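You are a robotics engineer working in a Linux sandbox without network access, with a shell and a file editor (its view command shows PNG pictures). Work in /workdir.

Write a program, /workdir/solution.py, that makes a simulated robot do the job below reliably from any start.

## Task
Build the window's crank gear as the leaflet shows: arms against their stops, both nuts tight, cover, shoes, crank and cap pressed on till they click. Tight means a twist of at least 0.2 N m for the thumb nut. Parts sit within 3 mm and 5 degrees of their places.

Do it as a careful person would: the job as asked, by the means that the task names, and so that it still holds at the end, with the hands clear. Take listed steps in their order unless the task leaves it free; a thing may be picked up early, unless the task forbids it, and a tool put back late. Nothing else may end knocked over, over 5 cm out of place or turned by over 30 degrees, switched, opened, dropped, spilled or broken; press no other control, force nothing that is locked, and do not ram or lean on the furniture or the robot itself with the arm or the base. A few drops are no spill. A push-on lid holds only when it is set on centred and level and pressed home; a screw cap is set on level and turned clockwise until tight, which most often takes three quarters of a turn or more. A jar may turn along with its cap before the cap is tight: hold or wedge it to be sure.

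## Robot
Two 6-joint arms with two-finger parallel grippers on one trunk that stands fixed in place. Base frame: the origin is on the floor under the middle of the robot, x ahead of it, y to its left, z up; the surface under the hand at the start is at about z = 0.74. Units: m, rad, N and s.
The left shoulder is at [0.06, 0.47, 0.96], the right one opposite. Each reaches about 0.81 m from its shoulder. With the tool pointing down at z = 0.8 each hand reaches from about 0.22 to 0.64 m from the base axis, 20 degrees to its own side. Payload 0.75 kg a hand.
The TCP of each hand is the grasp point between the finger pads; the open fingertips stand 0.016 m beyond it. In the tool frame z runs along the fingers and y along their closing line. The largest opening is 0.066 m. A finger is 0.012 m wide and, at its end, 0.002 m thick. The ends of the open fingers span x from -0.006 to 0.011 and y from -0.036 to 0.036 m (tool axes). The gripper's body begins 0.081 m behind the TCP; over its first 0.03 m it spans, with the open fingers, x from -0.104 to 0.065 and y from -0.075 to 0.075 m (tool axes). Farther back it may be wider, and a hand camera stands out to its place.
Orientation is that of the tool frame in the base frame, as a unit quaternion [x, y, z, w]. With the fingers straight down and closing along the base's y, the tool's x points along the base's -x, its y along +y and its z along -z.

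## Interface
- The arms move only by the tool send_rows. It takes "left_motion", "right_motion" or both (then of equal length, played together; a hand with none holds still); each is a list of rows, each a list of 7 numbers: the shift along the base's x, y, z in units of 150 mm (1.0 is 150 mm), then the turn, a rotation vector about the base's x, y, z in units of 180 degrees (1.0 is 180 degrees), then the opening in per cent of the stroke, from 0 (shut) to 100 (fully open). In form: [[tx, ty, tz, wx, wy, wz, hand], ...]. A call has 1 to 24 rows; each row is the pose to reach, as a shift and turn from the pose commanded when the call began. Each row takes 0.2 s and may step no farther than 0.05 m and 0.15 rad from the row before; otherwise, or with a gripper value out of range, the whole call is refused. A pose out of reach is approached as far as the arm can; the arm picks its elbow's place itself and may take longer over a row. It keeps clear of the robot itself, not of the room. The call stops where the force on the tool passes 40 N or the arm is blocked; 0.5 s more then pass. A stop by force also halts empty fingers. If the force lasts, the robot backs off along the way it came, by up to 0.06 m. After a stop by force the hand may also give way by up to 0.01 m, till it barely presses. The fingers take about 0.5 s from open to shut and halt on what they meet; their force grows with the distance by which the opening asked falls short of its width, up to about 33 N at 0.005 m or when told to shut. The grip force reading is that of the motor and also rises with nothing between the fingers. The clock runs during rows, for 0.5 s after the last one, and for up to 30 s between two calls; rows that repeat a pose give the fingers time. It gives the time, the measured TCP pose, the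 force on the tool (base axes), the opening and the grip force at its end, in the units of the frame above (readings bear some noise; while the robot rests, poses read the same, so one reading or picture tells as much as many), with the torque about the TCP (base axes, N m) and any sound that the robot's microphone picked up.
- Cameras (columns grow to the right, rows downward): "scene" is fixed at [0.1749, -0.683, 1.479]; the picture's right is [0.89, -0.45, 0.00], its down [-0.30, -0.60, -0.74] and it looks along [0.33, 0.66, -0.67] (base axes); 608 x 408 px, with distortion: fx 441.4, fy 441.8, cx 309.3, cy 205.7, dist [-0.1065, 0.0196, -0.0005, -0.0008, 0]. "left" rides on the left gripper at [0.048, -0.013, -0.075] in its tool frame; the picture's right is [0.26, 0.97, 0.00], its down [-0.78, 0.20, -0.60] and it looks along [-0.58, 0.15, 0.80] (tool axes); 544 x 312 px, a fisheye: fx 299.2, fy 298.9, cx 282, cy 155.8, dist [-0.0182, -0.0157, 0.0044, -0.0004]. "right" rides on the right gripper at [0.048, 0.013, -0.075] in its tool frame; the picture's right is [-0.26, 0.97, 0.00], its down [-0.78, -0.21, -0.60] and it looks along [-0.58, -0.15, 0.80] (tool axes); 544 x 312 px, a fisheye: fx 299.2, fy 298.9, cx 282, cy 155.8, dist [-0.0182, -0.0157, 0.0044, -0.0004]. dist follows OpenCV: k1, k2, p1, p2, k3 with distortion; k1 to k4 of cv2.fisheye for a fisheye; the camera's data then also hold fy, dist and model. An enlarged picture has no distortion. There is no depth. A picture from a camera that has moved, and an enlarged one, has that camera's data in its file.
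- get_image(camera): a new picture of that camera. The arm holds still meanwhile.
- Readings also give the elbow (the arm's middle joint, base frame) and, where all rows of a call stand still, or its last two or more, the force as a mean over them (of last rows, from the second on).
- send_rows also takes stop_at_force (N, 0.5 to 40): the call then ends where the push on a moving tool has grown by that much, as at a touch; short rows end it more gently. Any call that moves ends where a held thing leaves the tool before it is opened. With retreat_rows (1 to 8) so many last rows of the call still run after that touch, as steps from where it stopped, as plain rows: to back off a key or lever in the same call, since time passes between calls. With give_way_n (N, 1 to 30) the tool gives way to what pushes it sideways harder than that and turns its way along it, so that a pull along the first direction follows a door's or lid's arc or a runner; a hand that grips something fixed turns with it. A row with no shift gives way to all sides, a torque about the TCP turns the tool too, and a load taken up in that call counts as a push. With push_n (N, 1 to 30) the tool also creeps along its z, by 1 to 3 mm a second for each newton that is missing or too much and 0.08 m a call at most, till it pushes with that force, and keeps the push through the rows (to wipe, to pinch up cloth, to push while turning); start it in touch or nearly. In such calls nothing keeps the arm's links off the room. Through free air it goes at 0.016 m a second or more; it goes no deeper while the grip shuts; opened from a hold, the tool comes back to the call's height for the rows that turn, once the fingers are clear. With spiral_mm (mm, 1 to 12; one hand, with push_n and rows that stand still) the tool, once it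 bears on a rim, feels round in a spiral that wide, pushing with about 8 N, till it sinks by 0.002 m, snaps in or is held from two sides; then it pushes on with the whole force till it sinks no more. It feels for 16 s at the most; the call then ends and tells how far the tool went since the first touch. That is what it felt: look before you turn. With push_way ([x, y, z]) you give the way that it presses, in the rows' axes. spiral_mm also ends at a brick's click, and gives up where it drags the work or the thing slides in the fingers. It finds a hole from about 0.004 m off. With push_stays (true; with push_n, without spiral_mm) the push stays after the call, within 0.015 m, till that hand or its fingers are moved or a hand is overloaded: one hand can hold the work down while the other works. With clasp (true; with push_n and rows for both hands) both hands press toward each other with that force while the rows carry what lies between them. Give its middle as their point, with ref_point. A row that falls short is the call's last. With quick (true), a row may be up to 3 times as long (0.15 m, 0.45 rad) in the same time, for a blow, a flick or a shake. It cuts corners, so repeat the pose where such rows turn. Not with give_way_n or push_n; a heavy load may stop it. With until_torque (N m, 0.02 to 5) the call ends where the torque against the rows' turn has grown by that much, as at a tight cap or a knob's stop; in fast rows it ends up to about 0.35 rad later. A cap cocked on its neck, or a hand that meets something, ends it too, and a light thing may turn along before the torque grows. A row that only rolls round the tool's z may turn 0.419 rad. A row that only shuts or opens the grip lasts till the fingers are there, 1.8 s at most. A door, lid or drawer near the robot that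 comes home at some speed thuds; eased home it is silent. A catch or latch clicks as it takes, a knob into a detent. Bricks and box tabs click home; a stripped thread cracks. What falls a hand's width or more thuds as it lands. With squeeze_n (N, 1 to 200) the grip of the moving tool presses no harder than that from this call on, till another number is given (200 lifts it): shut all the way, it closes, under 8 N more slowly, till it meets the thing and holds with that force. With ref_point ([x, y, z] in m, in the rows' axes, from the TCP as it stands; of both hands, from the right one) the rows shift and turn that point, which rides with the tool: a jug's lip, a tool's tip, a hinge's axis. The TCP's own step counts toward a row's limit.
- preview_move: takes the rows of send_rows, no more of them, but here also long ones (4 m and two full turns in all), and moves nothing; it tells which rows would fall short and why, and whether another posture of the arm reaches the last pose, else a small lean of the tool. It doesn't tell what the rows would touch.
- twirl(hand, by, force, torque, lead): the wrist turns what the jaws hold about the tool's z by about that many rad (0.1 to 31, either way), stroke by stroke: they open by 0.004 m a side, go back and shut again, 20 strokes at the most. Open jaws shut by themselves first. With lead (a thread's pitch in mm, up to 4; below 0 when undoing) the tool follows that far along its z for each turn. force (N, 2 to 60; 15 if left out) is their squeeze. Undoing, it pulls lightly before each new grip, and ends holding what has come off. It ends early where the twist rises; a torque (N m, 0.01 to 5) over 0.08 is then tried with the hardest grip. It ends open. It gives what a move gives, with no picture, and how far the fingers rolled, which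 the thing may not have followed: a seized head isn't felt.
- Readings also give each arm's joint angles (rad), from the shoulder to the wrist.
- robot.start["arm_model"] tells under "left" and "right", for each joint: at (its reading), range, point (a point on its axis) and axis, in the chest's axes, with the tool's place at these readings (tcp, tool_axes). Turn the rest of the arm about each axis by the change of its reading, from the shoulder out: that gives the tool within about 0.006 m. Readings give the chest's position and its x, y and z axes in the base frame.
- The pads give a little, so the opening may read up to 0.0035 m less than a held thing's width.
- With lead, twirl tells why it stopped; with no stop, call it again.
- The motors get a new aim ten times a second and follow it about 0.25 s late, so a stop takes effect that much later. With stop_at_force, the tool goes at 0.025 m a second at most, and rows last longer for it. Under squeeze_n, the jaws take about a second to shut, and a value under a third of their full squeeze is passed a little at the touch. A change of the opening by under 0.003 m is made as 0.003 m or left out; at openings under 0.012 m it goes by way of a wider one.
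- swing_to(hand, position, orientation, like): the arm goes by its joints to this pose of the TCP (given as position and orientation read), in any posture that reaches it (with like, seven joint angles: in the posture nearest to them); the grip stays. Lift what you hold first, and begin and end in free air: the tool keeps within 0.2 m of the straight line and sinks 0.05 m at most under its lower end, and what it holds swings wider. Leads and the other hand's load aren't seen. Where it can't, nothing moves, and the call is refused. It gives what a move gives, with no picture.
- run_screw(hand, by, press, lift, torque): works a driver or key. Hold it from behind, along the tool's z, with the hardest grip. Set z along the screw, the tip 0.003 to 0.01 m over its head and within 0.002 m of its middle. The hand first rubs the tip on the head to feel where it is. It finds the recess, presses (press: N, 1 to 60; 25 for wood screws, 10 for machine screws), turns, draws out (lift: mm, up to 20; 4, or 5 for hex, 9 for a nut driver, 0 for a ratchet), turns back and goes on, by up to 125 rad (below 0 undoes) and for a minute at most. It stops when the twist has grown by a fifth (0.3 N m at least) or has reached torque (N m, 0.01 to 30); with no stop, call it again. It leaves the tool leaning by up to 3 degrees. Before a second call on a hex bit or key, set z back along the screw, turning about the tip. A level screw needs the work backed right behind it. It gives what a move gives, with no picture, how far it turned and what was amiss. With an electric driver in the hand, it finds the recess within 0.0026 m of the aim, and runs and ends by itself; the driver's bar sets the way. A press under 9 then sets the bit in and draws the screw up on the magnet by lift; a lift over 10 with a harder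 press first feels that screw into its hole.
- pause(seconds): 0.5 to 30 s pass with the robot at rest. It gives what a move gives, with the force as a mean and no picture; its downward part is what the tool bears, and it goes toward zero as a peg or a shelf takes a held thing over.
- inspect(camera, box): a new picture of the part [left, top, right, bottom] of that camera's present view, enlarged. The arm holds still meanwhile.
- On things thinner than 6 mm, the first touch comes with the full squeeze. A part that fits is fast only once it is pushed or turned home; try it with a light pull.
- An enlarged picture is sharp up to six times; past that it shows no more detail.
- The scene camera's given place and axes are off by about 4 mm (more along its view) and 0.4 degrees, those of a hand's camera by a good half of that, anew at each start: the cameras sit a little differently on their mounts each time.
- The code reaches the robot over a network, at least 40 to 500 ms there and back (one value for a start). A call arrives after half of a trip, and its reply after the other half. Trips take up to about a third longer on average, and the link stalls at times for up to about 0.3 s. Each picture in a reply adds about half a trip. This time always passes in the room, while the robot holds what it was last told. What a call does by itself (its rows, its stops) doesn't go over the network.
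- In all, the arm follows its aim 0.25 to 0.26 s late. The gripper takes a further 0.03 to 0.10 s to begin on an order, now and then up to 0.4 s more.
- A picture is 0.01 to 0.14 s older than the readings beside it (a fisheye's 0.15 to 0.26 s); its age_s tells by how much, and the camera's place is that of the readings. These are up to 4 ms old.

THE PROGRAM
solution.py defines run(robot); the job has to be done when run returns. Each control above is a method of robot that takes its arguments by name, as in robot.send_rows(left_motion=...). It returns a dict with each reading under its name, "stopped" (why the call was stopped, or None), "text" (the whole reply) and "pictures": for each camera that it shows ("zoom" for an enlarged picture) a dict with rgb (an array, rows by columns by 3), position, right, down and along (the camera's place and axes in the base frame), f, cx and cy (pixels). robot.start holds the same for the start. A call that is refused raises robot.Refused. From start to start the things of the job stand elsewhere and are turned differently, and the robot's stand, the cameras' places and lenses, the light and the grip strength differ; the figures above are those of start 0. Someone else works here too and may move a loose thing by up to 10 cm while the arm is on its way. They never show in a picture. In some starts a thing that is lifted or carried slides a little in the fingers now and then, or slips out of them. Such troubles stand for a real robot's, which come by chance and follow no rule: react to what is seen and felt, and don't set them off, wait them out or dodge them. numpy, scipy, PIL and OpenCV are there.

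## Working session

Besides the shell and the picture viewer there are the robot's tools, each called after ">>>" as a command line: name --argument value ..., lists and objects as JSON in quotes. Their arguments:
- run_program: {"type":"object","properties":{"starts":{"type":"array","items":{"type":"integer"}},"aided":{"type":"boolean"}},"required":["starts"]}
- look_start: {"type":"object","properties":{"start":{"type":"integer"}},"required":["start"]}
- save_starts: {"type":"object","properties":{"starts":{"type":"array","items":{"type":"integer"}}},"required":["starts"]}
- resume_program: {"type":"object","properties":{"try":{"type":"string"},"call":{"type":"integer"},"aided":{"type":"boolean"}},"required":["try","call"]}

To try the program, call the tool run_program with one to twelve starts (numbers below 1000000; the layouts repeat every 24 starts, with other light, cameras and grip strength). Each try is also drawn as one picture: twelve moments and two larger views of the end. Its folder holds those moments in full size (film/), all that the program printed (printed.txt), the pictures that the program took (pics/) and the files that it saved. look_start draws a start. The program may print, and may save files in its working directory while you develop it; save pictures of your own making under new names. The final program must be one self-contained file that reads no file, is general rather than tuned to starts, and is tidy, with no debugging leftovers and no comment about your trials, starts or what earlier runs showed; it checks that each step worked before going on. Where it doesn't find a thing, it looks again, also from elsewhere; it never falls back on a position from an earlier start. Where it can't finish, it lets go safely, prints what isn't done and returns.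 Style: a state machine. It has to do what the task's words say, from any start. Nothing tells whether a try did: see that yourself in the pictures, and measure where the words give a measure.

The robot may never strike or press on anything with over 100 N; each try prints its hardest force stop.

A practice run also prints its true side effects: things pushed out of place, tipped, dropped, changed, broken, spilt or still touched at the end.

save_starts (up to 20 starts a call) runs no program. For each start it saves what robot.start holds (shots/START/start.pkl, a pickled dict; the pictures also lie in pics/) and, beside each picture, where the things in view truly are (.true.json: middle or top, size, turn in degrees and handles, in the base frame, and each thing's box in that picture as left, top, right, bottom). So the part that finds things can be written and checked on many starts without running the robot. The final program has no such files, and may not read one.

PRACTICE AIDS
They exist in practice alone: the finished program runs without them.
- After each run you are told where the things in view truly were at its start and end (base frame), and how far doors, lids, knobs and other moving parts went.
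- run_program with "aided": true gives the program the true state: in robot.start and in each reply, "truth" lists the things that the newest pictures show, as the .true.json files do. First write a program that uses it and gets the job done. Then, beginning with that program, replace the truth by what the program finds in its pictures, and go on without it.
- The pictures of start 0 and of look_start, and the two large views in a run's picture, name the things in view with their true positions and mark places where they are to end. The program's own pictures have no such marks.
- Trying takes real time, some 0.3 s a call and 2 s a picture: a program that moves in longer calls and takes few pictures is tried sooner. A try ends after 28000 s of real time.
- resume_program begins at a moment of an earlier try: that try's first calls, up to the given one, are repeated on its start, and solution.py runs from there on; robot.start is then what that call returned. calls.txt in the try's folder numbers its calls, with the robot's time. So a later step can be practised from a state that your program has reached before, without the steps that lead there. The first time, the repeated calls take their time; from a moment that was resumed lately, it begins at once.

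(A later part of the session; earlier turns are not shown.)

```bash
cd /workdir && cat src/d_camera.py src/e_fit.py src/g_survey.py
```

```text
# ---------------------------------------------------------------- pictures

class View:
    """One picture with its lens; pose is the camera's frame (right, down, along) in the base frame."""

    def __init__(self, picture):
        self.rgb = np.ascontiguousarray(picture["rgb"])
        u, _, v = np.linalg.svd(np.array([picture[k] for k in ("right", "down", "along")], float).T)
        self.pose = frame(picture["position"], u @ v)
        self.focal = np.array([picture["f"], picture.get("fy", picture["f"])])
        self.centre = np.array([picture["cx"], picture["cy"]])
        self.model, self.dist = picture.get("model"), picture.get("dist")
        self.size = np.array(self.rgb.shape[1::-1])
        self.tones = cv2.GaussianBlur(self.rgb.astype(np.float32), (0, 0), 0.6)
        self.gain = 8 / np.sqrt(cv2.GaussianBlur(self.tones.mean(2), (0, 0), 4) + 12)
        self.blockers = []

    def pixels(self, X):
        """Pixels of points given in the camera's frame."""
        k = self.dist
        if self.model == "fisheye":
            r = np.hypot(X[..., 0], X[..., 1]) + 1e-12
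            t = np.minimum(np.arctan2(r, X[..., 2]), 1.5)
            s = t * t
            flat = X[..., :2] * (t * (1 + s * (k[0] + s * (k[1] + s * (k[2] + s * k[3])))) / r)[..., None]
        else:
            flat = X[..., :2] / np.maximum(X[..., 2:], 1e-4)
            if self.model is not None:
                x, y = flat[..., 0], flat[..., 1]
                s = np.minimum(x * x + y * y, 1.5)
                gain = 1 + s * (k[0] + s * (k[1] + s * k[4]))
                flat = np.stack([x * gain + 2 * k[2] * x * y + k[3] * (s + 2 * x * x),
                                 y * gain + 2 * k[3] * x * y + k[2] * (s + 2 * y * y)], -1)
        return flat * self.focal + self.centre

    def project(self, X):
        return self.pixels(carry(inverse(self.pose), X))

    def scale_at(self, point):
        """Pixels per metre at a point."""
        return self.focal[0] / norm(point - self.pose[:3, 3])

    def shows(self, pixels, border=3):
        return ((pixels > border) & (pixels < self.size - 1 - border)).all(-1)

    def hidden(self, X, bodies):
        """Which base-frame points lie behind one of the (shape, pose) bodies or the hand's own fingers."""
        hidden, eye = np.zeros(len(X), bool), self.pose[:3, 3]
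        way = unit(X - eye)
        for shape, pose in [*bodies, *((s, self.pose @ T) for s, T in self.blockers)]:
            middle = carry(pose, shape.middle) - eye
            near = np.flatnonzero((norm(np.cross(way, middle)) < shape.radius) & ~hidden)
            if len(near):
                back = inverse(pose)
                hidden[near] = shape.hides(carry(back, X[near]), carry(back, eye))
        return hidden

    def outline(self, shape, pose, others=(), most=500):
        """The shape's visible edge points and their tangents, in its own frame."""
        P, T = shape.edges(carry(inverse(pose), self.pose[:3, 3]))
        X = carry(pose, P)
        if X[:, 2].min() < TABLE + 0.006:
            X[:, 2] = np.maximum(X[:, 2], X[:, 2].min() + MAT)
        P = carry(inverse(pose), X)
        keep = np.flatnonzero(self.shows(self.project(X)))
        keep = keep[~self.hidden(X[keep], [(shape, pose), *others])]
        if len(keep) > most:
            keep = keep[np.linspace(0, len(keep) - 1, most).astype(int)]
        return P[keep], T[keep]

    def trace(self, seen, P, T):
        """Pixels and picture normals of edge points; seen is the shape's frame in the camera's."""
        pixels = self.pixels(carry(seen, P))
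        along = unit(self.pixels(carry(seen, P + 1e-4 * T)) - pixels)
        return pixels, np.stack([along[..., 1], -along[..., 0]], -1)

    def steps(self, pixels, normals, reach):
        """Colour steps along each normal: their offsets (px) and strengths, the four strongest."""
        s = np.arange(-reach - 1.5, reach + 1.6, 0.5)
        along = np.c_[-normals[:, 1], normals[:, 0]]
        strip = sum(sample(self.tones, (pixels + k * along)[:, None] + s[:, None] * normals[:, None])
                    for k in (-1, 0, 1)) / 3
        slope = norm(strip[:, 2:] - strip[:, :-2]) * sample(self.gain, pixels[:, None]) / np.sqrt(3)
        a, b, c = slope[:, :-2], slope[:, 1:-1], slope[:, 2:]
        strength = np.where((b > a) & (b >= c), b, 0)
        offset = s[2:-2] + 0.25 * (a - c) / np.minimum(a - 2 * b + c, -1e-6)
        best = np.argsort(-strength * np.exp(-0.5 * (s[2:-2] / reach) ** 2), 1)[:, :4]
        return np.take_along_axis(offset, best, 1), np.take_along_axis(strength, best, 1)


def sample(image, pixels):
    pixels = np.asarray(pixels, np.float32)
    return cv2.remap(image, pixels[..., 0], pixels[..., 1], cv2.INTER_LINEAR, borderMode=cv2.BORDER_REPLICATE)


def match_steps(offsets, strengths, moved, width):
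    """For edge points that have moved along their normals: what is left to go, and a weight."""
    rest = offsets - moved[:, None]
    faith = strengths ** 2 / (strengths ** 2 + 3.5 ** 2)
    fit = faith * np.exp(-0.5 * np.minimum(rest / width, 9) ** 2)
    best = np.argmax(fit * (strengths + 1e-3) ** 0.5, 1)[:, None]
    return np.take_along_axis(rest, best, 1)[:, 0], np.take_along_axis(fit, best, 1)[:, 0]


class Fit:
    """Where a shape was seen: pose, twist from the guess, its covariance, and the share of edges found."""

    def __init__(self, pose, twist, doubt, score, count):
        self.pose, self.twist, self.doubt, self.score, self.count = pose, twist[:6], doubt[:6, :6], score, count
        self.evidence = count * (score - 0.35)
        self.swell = twist[6]  # dev


def spreads(*sigmas):
    return np.diag(np.square(sigmas))


def refine(views, shape, guess, doubt, others=(), pivot=None, widths=(4, 2.5, 1.6, 1.1, 1), twist=np.zeros(6)):
    """Moves the shape, by a twist about the pivot with this covariance, until its edges lie on the pictures'.

    The shape may also swell a little, so that its apparent size says little about its distance."""
    pivot = frame(carry(guess, shape.middle) if pivot is None else pivot)
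    firmness, twist = np.linalg.inv(block_diag(doubt, (0.3 * MM / shape.radius) ** 2)), np.r_[twist, 0]
    for width in widths:
        moved = nudged(pivot, twist[:6])
        pose, found = moved @ inverse(pivot) @ guess, []
        for view in views:
            P, T = view.outline(shape, pose, others)
            if len(P) > 8:
                P = P + twist[6] * (P - shape.middle)
                X = carry(pose, P)
                pixels, normals = view.trace(inverse(view.pose) @ pose, P, T)
                G = (((view.project(X + 1e-5 * np.eye(3)[:, None]) - pixels) * normals).sum(-1) / 1e-5).T
                slopes = np.c_[G, np.cross(X - moved[:3, 3], G), (G * (X - carry(pose, shape.middle))).sum(1)]
                found.append((slopes, *view.steps(pixels, normals, 2.5 * width)))
        if not found:
            return Fit(guess, np.zeros(7), doubt, 0, 0)
        A, offsets, strengths = (np.vstack(f) for f in zip(*found))
        step, trust = np.zeros(7), min(1, 80 * len(found) / len(A)) / (0.6 * width) ** 2
        for _ in range(4):
            rest, weight = match_steps(offsets, strengths, A @ step, width)
            H = A.T @ (A * weight[:, None]) * trust + firmness
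            step += np.linalg.solve(H, A.T @ (rest * weight) * trust - firmness @ (twist + step))
        twist = twist + step
    return Fit(nudged(pivot, twist[:6]) @ inverse(pivot) @ guess, twist, np.linalg.inv(H), weight.mean(), len(A))


def grain_of(image, blur):
    """Which way the edges of a picture run: doubled angles as vectors, at most 1 long."""
    soft = cv2.GaussianBlur(image, (0, 0), blur)
    gx, gy = cv2.Sobel(soft, -1, 1, 0) / 8, cv2.Sobel(soft, -1, 0, 1) / 8
    a, b, c = (gx * gx).mean(2), (gx * gy).mean(2), (gy * gy).mean(2)
    faint = (cv2.GaussianBlur(soft.mean(2), (0, 0), 4) + 12) * 0.08 / blur ** 1.5
    return np.dstack([a - c, 2 * b]) / (a + c + faint)[..., None]


def doubled(normals):
    return np.stack([normals[..., 0] ** 2 - normals[..., 1] ** 2, 2 * normals[..., 0] * normals[..., 1]], -1)


def hunt(view, shape, guess, doubt, others, pivot):
    """The twists about the pivot, out to three times the doubt, at which the shape's edges lie best on the picture's."""
    P, T = view.outline(shape, guess, others, 120)
    if len(P) < 12:
        return []
    X, root = carry(guess, P) - pivot, np.linalg.cholesky(doubt)
    pixels, normals = view.trace(inverse(view.pose) @ guess, P, T)
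    moves = np.array([(view.project(pivot + X + 1e-3 * (t[:3] + np.cross(t[3:], X))) - pixels).ravel() for t in root.T])
    ways, sizes, _ = np.linalg.svd(moves * 1e3 / np.sqrt(len(P)), full_matrices=False)
    cell = 2.5
    while np.prod(2 * (3 * sizes / cell).astype(int) + 1) > 25000:
        cell *= 1.1
    ticks = [np.arange(-int(3 * s / cell), int(3 * s / cell) + 1) * cell / s for s in np.maximum(sizes, 1e-6)]
    grid = np.stack(np.meshgrid(*ticks), -1).reshape(-1, 6)
    grid = grid[norm(grid) < 3.3]
    twists = grid @ (root @ ways).T
    pixels = view.project(pivot + twists[:, None, :3] + X @ Rotation.from_rotvec(-twists[:, 3:]).as_matrix())
    grain = sample(grain_of(view.tones, 0.5 * cell), pixels)
    score = ((grain * doubled(normals)).sum(-1) * view.shows(pixels)).mean(1) - 0.003 * norm(grid) ** 2
    best = []
    while len(best) < 4 and score.max() > 0:
        best.append(np.argmax(score))
        score[norm((grid - grid[best[-1]]) * sizes) < 2.1 * cell] = 0
    return [(twists[i], cell) for i in best]


def locate(views, shape, guess, doubt, others=(), pivot=None):
    """The best fit of the shape to the views within the doubt about its guessed pose."""
    pivot = carry(guess, shape.middle) if pivot is None else pivot
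    fits = [refine(views, shape, guess, doubt, others, pivot, [*(w for w in (9, 6, 4, 2.5) if w < 1.5 * cell), 1.6, 1.1, 1], twist)
            for twist, cell in hunt(views[-1], shape, guess, doubt, others, pivot) or [(np.zeros(6), 3)]]
    return max(fits, key=lambda f: f.score - 0.002 * f.twist @ np.linalg.solve(doubt, f.twist))


def peaks(score, size):
    """Flat indices of the local maxima, best first."""
    score = score.astype(np.float32)
    tops = np.flatnonzero(score >= cv2.dilate(score, np.ones((size, size))))
    return tops[np.argsort(-score.ravel()[tops])]


# ---------------------------------------------------------------- finding things on the table

BENCH = np.array([[0.2, -0.48], [0.8, 0.5]])


class Part:
    """A thing of the kit and where it was last seen; seat is set once it has been fitted."""

    def __init__(self, kind, pose, merit=0.0):
        self.kind, self.pose, self.merit, self.seat = kind, pose, merit, None

    @property
    def body(self):
        return self.kind.shape, self.pose

    @property
    def middle(self):
        return carry(self.pose, self.kind.shape.middle)

    @property
    def points(self):
        return carry(self.pose, self.kind.shape.sample)

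    @property
    def rest(self):
        """The way of lying that is nearest to the part's pose."""
        ups = (self.pose @ self.kind.turns)[:, 2, :3]
        return max(self.kind.rests, key=lambda rest: (ups @ rest[2, :3]).max())

    @property
    def lookalikes(self):
        """The part's pose, and the one that is easily mistaken for it."""
        middle = self.kind.shape.middle
        if self.kind in (COVER, PLATE):
            return [self.pose, self.pose @ frame(middle * [2, 2, 0], rot_z(np.pi))]
        if self.kind in (BUSHING, NUT, COLLAR, SHOE, CAP):
            return [self.pose, self.pose @ frame(2 * middle, rot_y(np.pi))]
        return [self.pose]

    def doubt(self, shift, turn):
        """The covariance of the part's pose; its height and tilt are known where it lies on the table."""
        rest = self.rest
        height = self.middle[2] - TABLE - carry(rest, self.kind.shape.middle)[2]
        lies = abs(height) < 0.003 and (self.pose[2, :3] @ self.kind.turns[:, :3, :3] @ rest[2, :3]).max() > 0.997
        turn = turn * (0.04 / min(0.04, self.kind.shape.radius)) if self.kind.period_at(self.pose) else 1e-4
        return level_doubt(shift, *((0.0013, 0.005) if lies else (0.003, 0.05)), turn)

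    def overlaps(self, other):
        small, large = sorted((self, other), key=lambda part: part.kind.shape.radius)
        points = carry(inverse(large.pose) @ small.pose, thinned(small.kind.shape.cloud, 300))
        return (large.kind.shape.distance(points) < 0).mean() > 0.1


def level_doubt(shift, height, tilt, turn):
    return spreads(shift, shift, height, tilt, tilt, turn)


def colour_of(views, part):
    """The part's middle colour in the views that show it."""
    points = carry(part.pose, thinned(part.kind.shape.cloud, 400))
    found = []
    for view in views:
        pixels = view.project(points)
        found.append(sample(view.tones, pixels[None])[0][view.shows(pixels) & ~view.hidden(points, ())])
    found = np.vstack(found)
    return np.median(found, 0) if len(found) > 40 else None


def colour_misfit(views, part):
    """How unlike its kind's colour the part shows, in units of what light and shade can do."""
    colour = colour_of(views, part)
    if colour is None:
        return np.inf
    ratio = np.log((colour + 12) / (part.kind.colour + 12))
    return np.hypot(norm(ratio - ratio.mean()) / 0.22, ratio.mean() / 0.45)


class Plan:
    """One level of the bench as seen from straight above, put together from views that share one eye."""

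    CELL = 1 * MM

    def __init__(self, views, region, level=TABLE):
        self.views, self.low, self.level, self.eye = views, region[0], level, views[0].pose[:3, 3]
        x, y = (np.arange(a, b, self.CELL) for a, b in region.T)
        ground = np.stack([*np.meshgrid(x, y), np.full((len(y), len(x)), level)], -1)
        image, inside = np.zeros(ground.shape, np.float32), np.zeros(ground.shape[:2])
        for view in views:
            pixels = view.project(ground)
            depth = np.minimum(pixels, view.size - 1 - pixels).min(-1)
            better = depth > inside
            image[better], inside[better] = sample(view.tones, pixels)[better], depth[better]
        shown = cv2.erode((inside > 0).astype(np.float32), np.ones((7, 7)))[..., None]
        self.grain = {1: grain_of(image, 1.0) * shown, 2: cv2.pyrDown(grain_of(image, 1.6) * shown)}

    def flat(self, X):
        """Where points show on the level."""
        return self.eye[:2] + (X - self.eye)[:, :2] * (self.eye[2] - self.level) / (self.eye[2] - X[:, 2:])

    def erase(self, part):
        """Takes out the edges that this part accounts for."""
        spots = (self.flat(carry(part.pose, part.kind.shape.cloud)) - self.low) / self.CELL
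        for step, grain in self.grain.items():
            mask = np.zeros(grain.shape[:2], np.uint8)
            mask[tuple(np.clip((spots[:, ::-1] / step).round().astype(int), 0, np.array(mask.shape) - 1).T)] = 1
            grain[cv2.dilate(mask, np.ones((7 - 2 * step,) * 2)) > 0] = 0

    def stencil(self, shape, pose, cell):
        """The shape's edges as they would show in the plan, and the pixel of its origin."""
        eye = carry(inverse(pose), self.eye)
        P, T = shape.edges(eye)
        keep = thinned(np.arange(len(P)), 700)
        keep = keep[~shape.hides(P[keep], eye)]
        a, b = self.flat(carry(pose, P[keep])), self.flat(carry(pose, P[keep] + 1e-4 * T[keep]))
        spots = np.round((a - pose[:2, 3]) / cell).astype(int)
        corner = np.minimum(spots.min(0), 0)
        stencil = np.zeros((*(np.maximum(spots.max(0), 0) - corner + 1)[::-1], 2), np.float32)
        stencil[tuple((spots - corner).T[::-1])] = -doubled(unit(b - a))
        return stencil / norm(stencil).sum(), -corner

    def candidates(self, kind, rest):
        """The places where the edges of this kind, lying this way, lie best on the plan's."""
        shape, period, found = kind.shape, kind.period_at(rest), []
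        step = 2 if shape.radius > 0.04 else 1
        grain, cell = self.grain[step], step * self.CELL
        yaws = np.arange(0, period, min(0.35, 0.008 / shape.radius)) if period else [0]
        tile = min(170, 7 * (self.eye[2] - self.level) / carry(rest, shape.sample)[:, 2].max())
        cuts = [np.linspace(0, n, 1 + int(np.ceil(n / tile))).astype(int) for n in grain.shape[1::-1]]
        for (x0, x1), (y0, y1) in itertools.product(*(list(zip(c, c[1:])) for c in cuts)):
            centre = np.r_[self.low + cell * np.array([x0 + x1, y0 + y1]) / 2, self.level]
            for yaw in yaws:
                lying = frame(axes=rot_z(yaw)) @ rest
                stencil, (u, v) = self.stencil(shape, frame(centre) @ lying, cell)
                size = x1 - x0 + stencil.shape[1] - 1, y1 - y0 + stencil.shape[0] - 1
                window = cv2.warpAffine(grain, np.float32([[1, 0, u - x0], [0, 1, v - y0]]), size, flags=cv2.INTER_NEAREST)
                score = cv2.matchTemplate(window, stencil, cv2.TM_CCORR)
                for i in peaks(score, 9)[:2 if period else 8]:
                    place = self.low + cell * np.array([x0 + i % (x1 - x0), y0 + i // (x1 - x0)])
                    found.append(Part(kind, frame([*place, self.level]) @ lying, score.flat[i]))
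        return distinct(found, 80)


def distinct(parts, most):
    """The best of these parts, leaving out those that lie as a better one does."""
    kept = []
    for part in sorted(parts, key=lambda p: -p.merit):
        if not any(norm(part.pose[:3, 3] - k.pose[:3, 3]) < 0.008 and (part.pose[:3, :3] * k.pose[:3, :3]).sum() > 2.7
                   for k in kept):
            kept.append(part)
            if len(kept) == most:
                break
    return kept


def judged(views, part, others=()):
    """A candidate fitted to the views that show it, with a merit from its edges and its colour; or None."""
    kind = part.kind
    views = [v for v in views if v.shows(v.project(part.middle), -0.5 * kind.shape.radius * v.scale_at(part.middle))]
    misfit = colour_misfit(views, part) if views else np.inf
    if misfit > 4:
        return None
    fit = refine(views, kind.shape, part.pose, part.doubt(0.004, 0.1), others, widths=(6, 4, 2.5, 1.6, 1.1, 1))
    return Part(kind, fit.pose, 0.3 * part.merit + 0.7 * fit.score - 0.03 * misfit ** 2)


def recognise(plan, kind, rests, lay=lambda part: [part], others=()):
    """The likeliest parts of a kind in the plan, best first; lay tells how a candidate could really lie."""
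    found = []
    for rest in rests:
        laid = (part for candidate in plan.candidates(kind, rest) for part in lay(candidate))
        found += [judged(plan.views, part, others) for part in itertools.islice(laid, 12 if kind.period_at(rest) else 25)]
    return distinct(filter(None, found), 6)
```

```bash
cd /workdir && cat src/f_arm.py
```

```text
# ---------------------------------------------------------------- the arms

UPPER_ARM, FOREARM, HAND = np.array([0.05955, 0, 0.3]), 0.3, 0.2
LOWEST = np.array([-1.5, -1.2, 0.38, -1.9, 0.3, -2.9])
HIGHEST = np.array([1.5, 1.17, 2.55, 1.9, 2.12, 2.9])
DOWN = np.diag([-1.0, 1, -1])
STROKE = 0.066
TOE = np.array([6, 0, 15]) * MM         # where the line through the pads' contacts leaves the fingertips
SAG = np.array([0, -27, -10, 0, -6, 0]) * 1e-3          # rad by which a joint rests off its aim at full reach
SLACK = np.array([5, 13.5, 7.5, 3, 3, 3]) * 1e-3        # rad by which a moving joint trails its aim
STIFFNESS = np.array([43, 265, 227, 10, 37, 10])        # N m per rad
CRUISE = TABLE + 0.115
BODY_FRONT, BODY_TOP = 0.187, 0.94


def chain(q):
    """The tool's frame as seen from the shoulder, with the joints' axes and a point on each."""
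    upper = rot_z(q[0]) @ rot_y(q[1])
    fore = upper @ rot_y(q[2])
    rolled = fore @ rot_z(q[3])
    tool = rolled @ rot_y(q[4]) @ rot_z(q[5])
    elbow = upper @ UPPER_ARM
    wrist = elbow + FOREARM * fore[:, 2]
    axes = np.array([UP, upper[:, 1], upper[:, 1], fore[:, 2], rolled[:, 1], tool[:, 2]])
    return frame(wrist + HAND * tool[:, 2], tool), axes, np.array([0 * UP, 0 * UP, elbow, wrist, wrist, wrist])


def jacobian(q, point=None):
    tool, axes, points = chain(q)
    return np.r_[np.cross(axes, (tool[:3, 3] if point is None else point) - points).T, axes.T]


def unchain(T):
    """The joint angles for tool frames seen from the shoulder; the arm is stretched where they are too far."""
    x, y, z = np.moveaxis(T[..., :3, 3] - HAND * T[..., :3, 2], -1, 0)
    upper, crook = norm(UPPER_ARM), np.arctan2(UPPER_ARM[0], UPPER_ARM[2])
    bend = np.arccos(np.clip((x * x + y * y + z * z - upper ** 2 - FOREARM ** 2) / (2 * upper * FOREARM), -1, 1))
    waist = np.arctan2(y, x)
    pitch = np.arctan2(np.hypot(x, y), z) - np.arctan2(FOREARM * np.sin(bend), upper + FOREARM * np.cos(bend)) + bend
    M = Rotation.from_euler("ZY", np.stack([waist, pitch], -1).reshape(-1, 2)).as_matrix()
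    M = np.swapaxes(M, 1, 2).reshape(T[..., :3, :3].shape) @ T[..., :3, :3]
    return np.stack([waist, pitch - bend - crook, bend + crook, np.arctan2(M[..., 1, 2], M[..., 0, 2]),
                     np.arccos(np.clip(M[..., 2, 2], -1, 1)), np.arctan2(M[..., 2, 1], -M[..., 2, 0])], -1)


def weight_on(q):
    """The arm's own weight on each joint, as a share of that at full reach."""
    tool, axes, points = chain(q)
    arms = [(1.0, 0.6 * points[2], 2), (0.75, (points[2] + points[3]) / 2, 3), (0.85, points[3] + 0.07 * tool[:3, 2], 5)]
    torque = sum(mass * (np.cross(place - points, -UP) * axes).sum(1) * (np.arange(6) < n) for mass, place, n in arms)
    return torque / [1, 1.04, 0.4, 0.06, 0.06, 1]


def usable(q, beyond=0):
    return ((q >= LOWEST - 2.5 * beyond) & (q <= HIGHEST + beyond)).all(-1)


def heading_of(tool):
    return np.arctan2(-tool[0, 1], tool[1, 1])


def near_body(points):
    return ((points[..., 0] < BODY_FRONT) & (points[..., 2] < BODY_TOP)).any(-1)


def attitude(heading, lean):
    """Tool axes that close level and across the heading, with the fingers leaning along it."""
    return rot_z(heading) @ rot_y(-lean) @ DOWN


class Setback(Exception):
    """A step did not go as planned."""


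class Arm:
    """One arm with its readings, its aim, and what the pictures have shown of its errors."""

    # joint offsets, bending under the arm's weight, the shoulder's place and the camera's place on the hand
    ERRORS = np.r_[0.015, 0.018, 0.018, 0.05, 0.04, 0.05, 0.008, 0.008, 0.008,
                   [0.006] * 3, [0.007] * 3, [0.003] * 3, [0.004] * 3]
    DRIFT = np.r_[[0.0006] * 3, [0.0016] * 3, [0] * 3, [0.0003] * 3, [0] * 9]

    def __init__(self, robot, side):
        self.robot, self.side, self.outward = robot, side, 1 if side == "left" else -1
        self.signs = np.array([-1, 1, 1, -1, 1, -1]) if side == "left" else np.ones(6)
        start = robot.start
        self.shoulder = frame(np.round(np.add(start["chest position"], start["arm_model"][side]["point"][1]), 3))
        self.errors, self.doubt = np.zeros(len(self.ERRORS)), spreads(*self.ERRORS)
        self.aim, self.plan, self.lead, self.bias = None, None, np.zeros(6), np.zeros(6)
        self.opening, self.clicks = STROKE, 0
        self.load, self.girth = np.empty((0, 3)), -np.inf
        self.read(start)
        self.mount = inverse(self.shoulder @ chain(self.q)[0]) @ View(start["pictures"][side]).pose

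    def call(self, control, **arguments):
        """Uses one of the robot's controls, and listens for a click meanwhile."""
        try:
            reply = getattr(self.robot, control)(**arguments)
        except self.robot.Refused as refusal:
            raise Setback(f"the {self.side} arm refuses: {refusal}") from refusal
        self.clicks += any(line.startswith("heard") and ("snap" in line or "click" in line)
                           for line in reply.get("text", "").splitlines())
        return reply

    def read(self, reply):
        """Takes the joint angles from a reply, made finer by the tool's place."""
        def own(name):
            return np.array(reply[f"{self.side}_{name}"], float)

        q = np.delete(own("joint angles"), 2) * self.signs
        rest = own("position") - (self.shoulder @ chain(q)[0])[:3, 3]
        J = jacobian(q)[:3]
        self.q = q + J.T @ np.linalg.solve(J @ J.T + 0.01 * np.eye(3), rest)
        self.width, self.force, self.torque = own("gripper_width"), own("contact_force"), own("wrist_torque")

    def bends(self, q, errors):
        bends = errors[:6].copy()
        bends[[1, 2, 4]] += errors[6:9] * weight_on(q)[[1, 2, 4]]
        return bends

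    def tool(self, q=None, errors=None):
        """Where the tool truly is at these joint readings."""
        q, errors = self.q if q is None else q, self.errors if errors is None else errors
        return nudged(self.shoulder, errors[9:15]) @ chain(q + self.bends(q, errors))[0]

    def eye(self, errors=None):
        """The hand camera's frame in the tool's."""
        return nudged(self.mount, (self.errors if errors is None else errors)[15:])

    def joints(self, tool):
        """The joint readings at which the tool truly has this pose (or these poses)."""
        q = unchain(inverse(nudged(self.shoulder, self.errors[9:15])) @ tool)
        return q - (self.bends(q - self.errors[:6], self.errors) if q.ndim == 1 else self.errors[:6])

    def sight(self, view, shape, pose=None, others=()):
        """Learns the arm's errors from where a known shape shows: at a pose in the room, or else on the hand."""
        def seen(errors):
            anchor = self.tool(view.q) if pose is None else self.tool(view.q, errors)
            return gap(view.pose @ inverse(anchor @ self.eye(errors)) @ frame(pivot), frame(pivot))

        view.pose = self.tool(view.q) @ self.eye()
        pivot = view.pose[:3, 3]
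        J = np.array([seen(self.errors + 1e-6 * e) for e in np.eye(len(self.errors))]).T / 1e-6
        doubt = self.doubt if pose is None else self.doubt + spreads(*self.DRIFT)
        prior = J @ doubt @ J.T + (spreads(*[4e-4] * 6) if pose is None else spreads(*[1e-5] * 6))
        fit = locate([view], shape, self.tool(view.q) if pose is None else pose, prior, others, pivot)
        if fit.score > 0.55 and fit.count > 25:
            gain = doubt @ J.T @ np.linalg.inv(prior)
            self.errors = self.errors + gain @ fit.twist
            self.doubt = doubt + gain @ (fit.doubt - prior) @ gain.T
            view.pose = self.tool(view.q) @ self.eye()
            return fit
        return None

    def picture(self):
        view = View(self.call("get_image", camera=self.side)["pictures"][self.side])
        self.q = view.q = unchain(inverse(self.shoulder) @ view.pose @ inverse(self.mount))
        view.pose = self.tool() @ self.eye()
        view.blockers = [(finger_shape(self.width), inverse(self.eye()))]
        return view

    def wake(self):
        """Gives the arm an aim that is known."""
        aim = self.q + SAG * weight_on(self.q)
        tool = self.shoulder @ chain(aim)[0]
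        self.aim, self.plan, self.lead, self.bias = aim, self.q, np.zeros(6), np.zeros(6)
        self.read(self.call("swing_to", hand=self.side, position=tool[:3, 3].tolist(),
                            orientation=Rotation.from_matrix(tool[:3, :3]).as_quat().tolist(),
                            like=np.insert(aim * self.signs, 2, 0).tolist()))

    def send(self, aims, opening=None):
        """Sets the fingers and then plays joint aims as rows. False where a stop ended them early."""
        if opening not in (None, self.opening):
            self.opening, aims = float(opening), [self.aim, *aims]
        for first in range(0, len(aims), 24):
            before, batch = chain(self.aim)[0], aims[first:first + 24]
            rows = [[*(gap(chain(aim)[0], before) / np.repeat([0.15, np.pi], 3)).tolist(), 100 * (self.opening / STROKE)]
                    for aim in batch]
            reply = self.call("send_rows", **{f"{self.side}_motion": rows})
            self.read(reply)
            self.aim = np.array(batch[-1])
            stopped = reply["stopped"] or "out of reach" in reply["text"]
            if stopped:
                self.wake()
            if self.width < self.girth:
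                raise Setback(f"what the {self.side} hand held has slipped out")
            if stopped:
                return False
        return True

    def follow(self, path, opening=None, stride=0.044, push=np.zeros(6)):
        """Goes through joint readings; each joint's aim leads by its sag, by its friction and by a wrench to exert."""
        aims = [self.aim, self.aim]
        for q in path:
            self.lead, self.plan = np.clip(self.lead + 10 * (q - self.plan), -SLACK, SLACK), q
            aims.append(q + SAG * weight_on(q) + self.lead + self.bias)
        if push.any():
            aims[-1] = aims[-1] + jacobian(self.plan, carry(chain(self.plan)[0], TOE)).T @ push / STIFFNESS
        if not self.send(paced(aims, stride), opening):
            return False
        if np.abs(self.q - self.plan).max() > 0.25:
            self.wake()
            return False
        return True

    def grip(self, opening):
        return self.send([self.aim], opening)

    def line(self, start, goal):
        """Joint readings along the straight way between two poses of the tool, as far as it can be gone."""
        twist = gap(goal, start)
        count = 1 + int(max(norm(twist[:3]) / 0.003, norm(twist[3:]) / 0.03))
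        path = (self.joints(nudged(start, twist * k / count)) for k in range(1, count + 1))
        return list(itertools.takewhile(lambda q: usable(q, 0.05), path))

    def glide(self, goal, **options):
        return self.follow(self.line(self.tool(self.plan), goal), **options)

    def extent(self, q):
        """Points on the hand and its load."""
        return carry(self.tool(q), np.vstack([hand_points(STROKE), self.load]))

    def lowest(self, q):
        return self.extent(q)[:, 2].min()

    def travel(self, goal, opening=None, ground=None):
        """Goes straight up, over the ground's heights or else over everything, and straight down to these joint readings."""
        path = np.linspace(self.plan, goal, 2 + int(np.abs(goal - self.plan).max() / 0.04))
        tools = np.array([self.tool(q) for q in path])
        lifts = np.array([((ground(X) if ground else CRUISE) - X[:, 2]).max() for X in map(self.extent, path)])
        fixed = [0, -1] if ground else slice(None)
        lifts[fixed] = np.maximum(lifts[fixed], 0)
        along = np.r_[0, np.cumsum(norm(np.diff(tools[:, :2, 3], axis=0)))]
        heights = (tools[:, 2, 3] + lifts - np.abs(along[:, None] - along)).max(1)
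        heights = np.minimum(np.maximum.accumulate(heights), np.maximum.accumulate(heights[::-1])[::-1])
        above = [raised(tool, height - tool[2, 3]) for tool, height in zip(tools, heights)]
        up, on = self.line(tools[0], above[0]), [*map(self.joints, above), *self.line(tools[-1], above[-1])[::-1], goal]
        legs = [(up, None), (on, opening)] if len(up) > 1 and opening not in (None, self.opening) else [(up + on, opening)]
        self.bias = np.zeros(6)
        for way, width in legs:
            if not self.follow(np.clip(way, LOWEST - 0.1, HIGHEST + 0.05), width, 0.03 if ground else 0.044):
                raise Setback(f"the {self.side} arm was stopped on its way")

    def park(self):
        self.travel(np.array([1.4 * self.outward, -0.3, 1.95, 0, 1.3, 0]))

    def funnel(self, goal):
        """The way down to a pose, by height, on which every joint keeps turning one way and so lands evenly."""
        end = self.joints(goal)
        rates = (self.joints(raised(goal, 0.005)) - end) / 0.005
        rates += np.array([0, 0.5, -1, 0, 0.5, 0]) * max(0, rates[2] + 1.5)
        least = np.array([0.25, 0, 0, 0.7, 0.7, 0.7])
        choices = np.where(np.abs(rates) < least, least * list(itertools.product((1, -1), repeat=6)), rates)
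        rates = choices[norm((choices - rates) @ jacobian(end).T * [1, 1, 0.3, 0.03, 0.03, 0.03]).argmin()]
        return lambda height: end + rates * height

    def land(self, goal, top=0.012):
        """Comes down the funnel to a pose, making up on the way for what the joints fall short."""
        way = self.funnel(goal)
        self.glide(self.tool(way(top + 0.004)), stride=0.012)
        for height, gain in ((0.6 * top, 0.6), (0.25 * top, 0.4), (0, 0)):
            self.follow(np.linspace(self.plan, way(height), 6)[1:], stride=0.004)
            self.bias += gain * np.clip(self.plan - self.q, -0.012, 0.012)
        return gap(self.tool(), goal)

    def ease(self):
        """Stops pushing, wherever the arm has got to."""
        self.plan, self.lead, self.bias = self.q, np.zeros(6), np.zeros(6)
        self.follow([self.q])

    def press(self, tool, forces):
        """Pushes straight down under a pose of the tool, with one force after another, until something clicks."""
        aside, self.bias = np.zeros(3), np.zeros(6)
        for force in forces:
            if self.clicks:
                break
            miss = gap(tool, self.tool())[:3]
            aside = np.clip(aside + 0.5 * miss * [1, 1, 0], -0.004, 0.004)
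            self.plan = self.joints(frame(aside - miss * UP) @ tool)
            went = self.follow([self.plan], stride=0.003, push=np.r_[-force * UP, 0, 0, 0])
            note("press", want=force, off=gap(self.tool(), tool), force=self.force, clicks=self.clicks)  # dev
            if not went or norm(gap(tool, self.tool())[:3] * [1, 1, 0.5]) > 0.006:
                break
        self.ease()


def paced(aims, stride):
    """Rows along the joint aims that start and end gently and are at most a stride long."""
    corners = np.array(aims)
    dense = np.vstack([np.linspace(a, b, 2 + int(np.abs(b - a).max() / 0.1))[:-1] for a, b in zip(corners, corners[1:])]
                      + [corners[-1]])
    tools = [chain(q)[0] for q in dense]
    steps = np.array([gap(b, a) for a, b in zip(tools, tools[1:])])
    cost = np.max([norm(steps[:, :3]) / stride, norm(steps[:, 3:]) / min(0.14, 12 * stride),
                   np.abs(np.diff(dense, axis=0)).max(1) / 0.2], 0)
    along = np.r_[0, np.cumsum(cost + 1e-9)]
    speeds = np.r_[0.5, np.ones(int(np.ceil(max(0, along[-1] - 1.3)))), 0.6, 0.2]
    marks = np.r_[np.cumsum(speeds) / speeds.sum(), 1] * along[-1]
    return np.stack([np.interp(marks, along, dense[:, j]) for j in range(6)], 1)
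```

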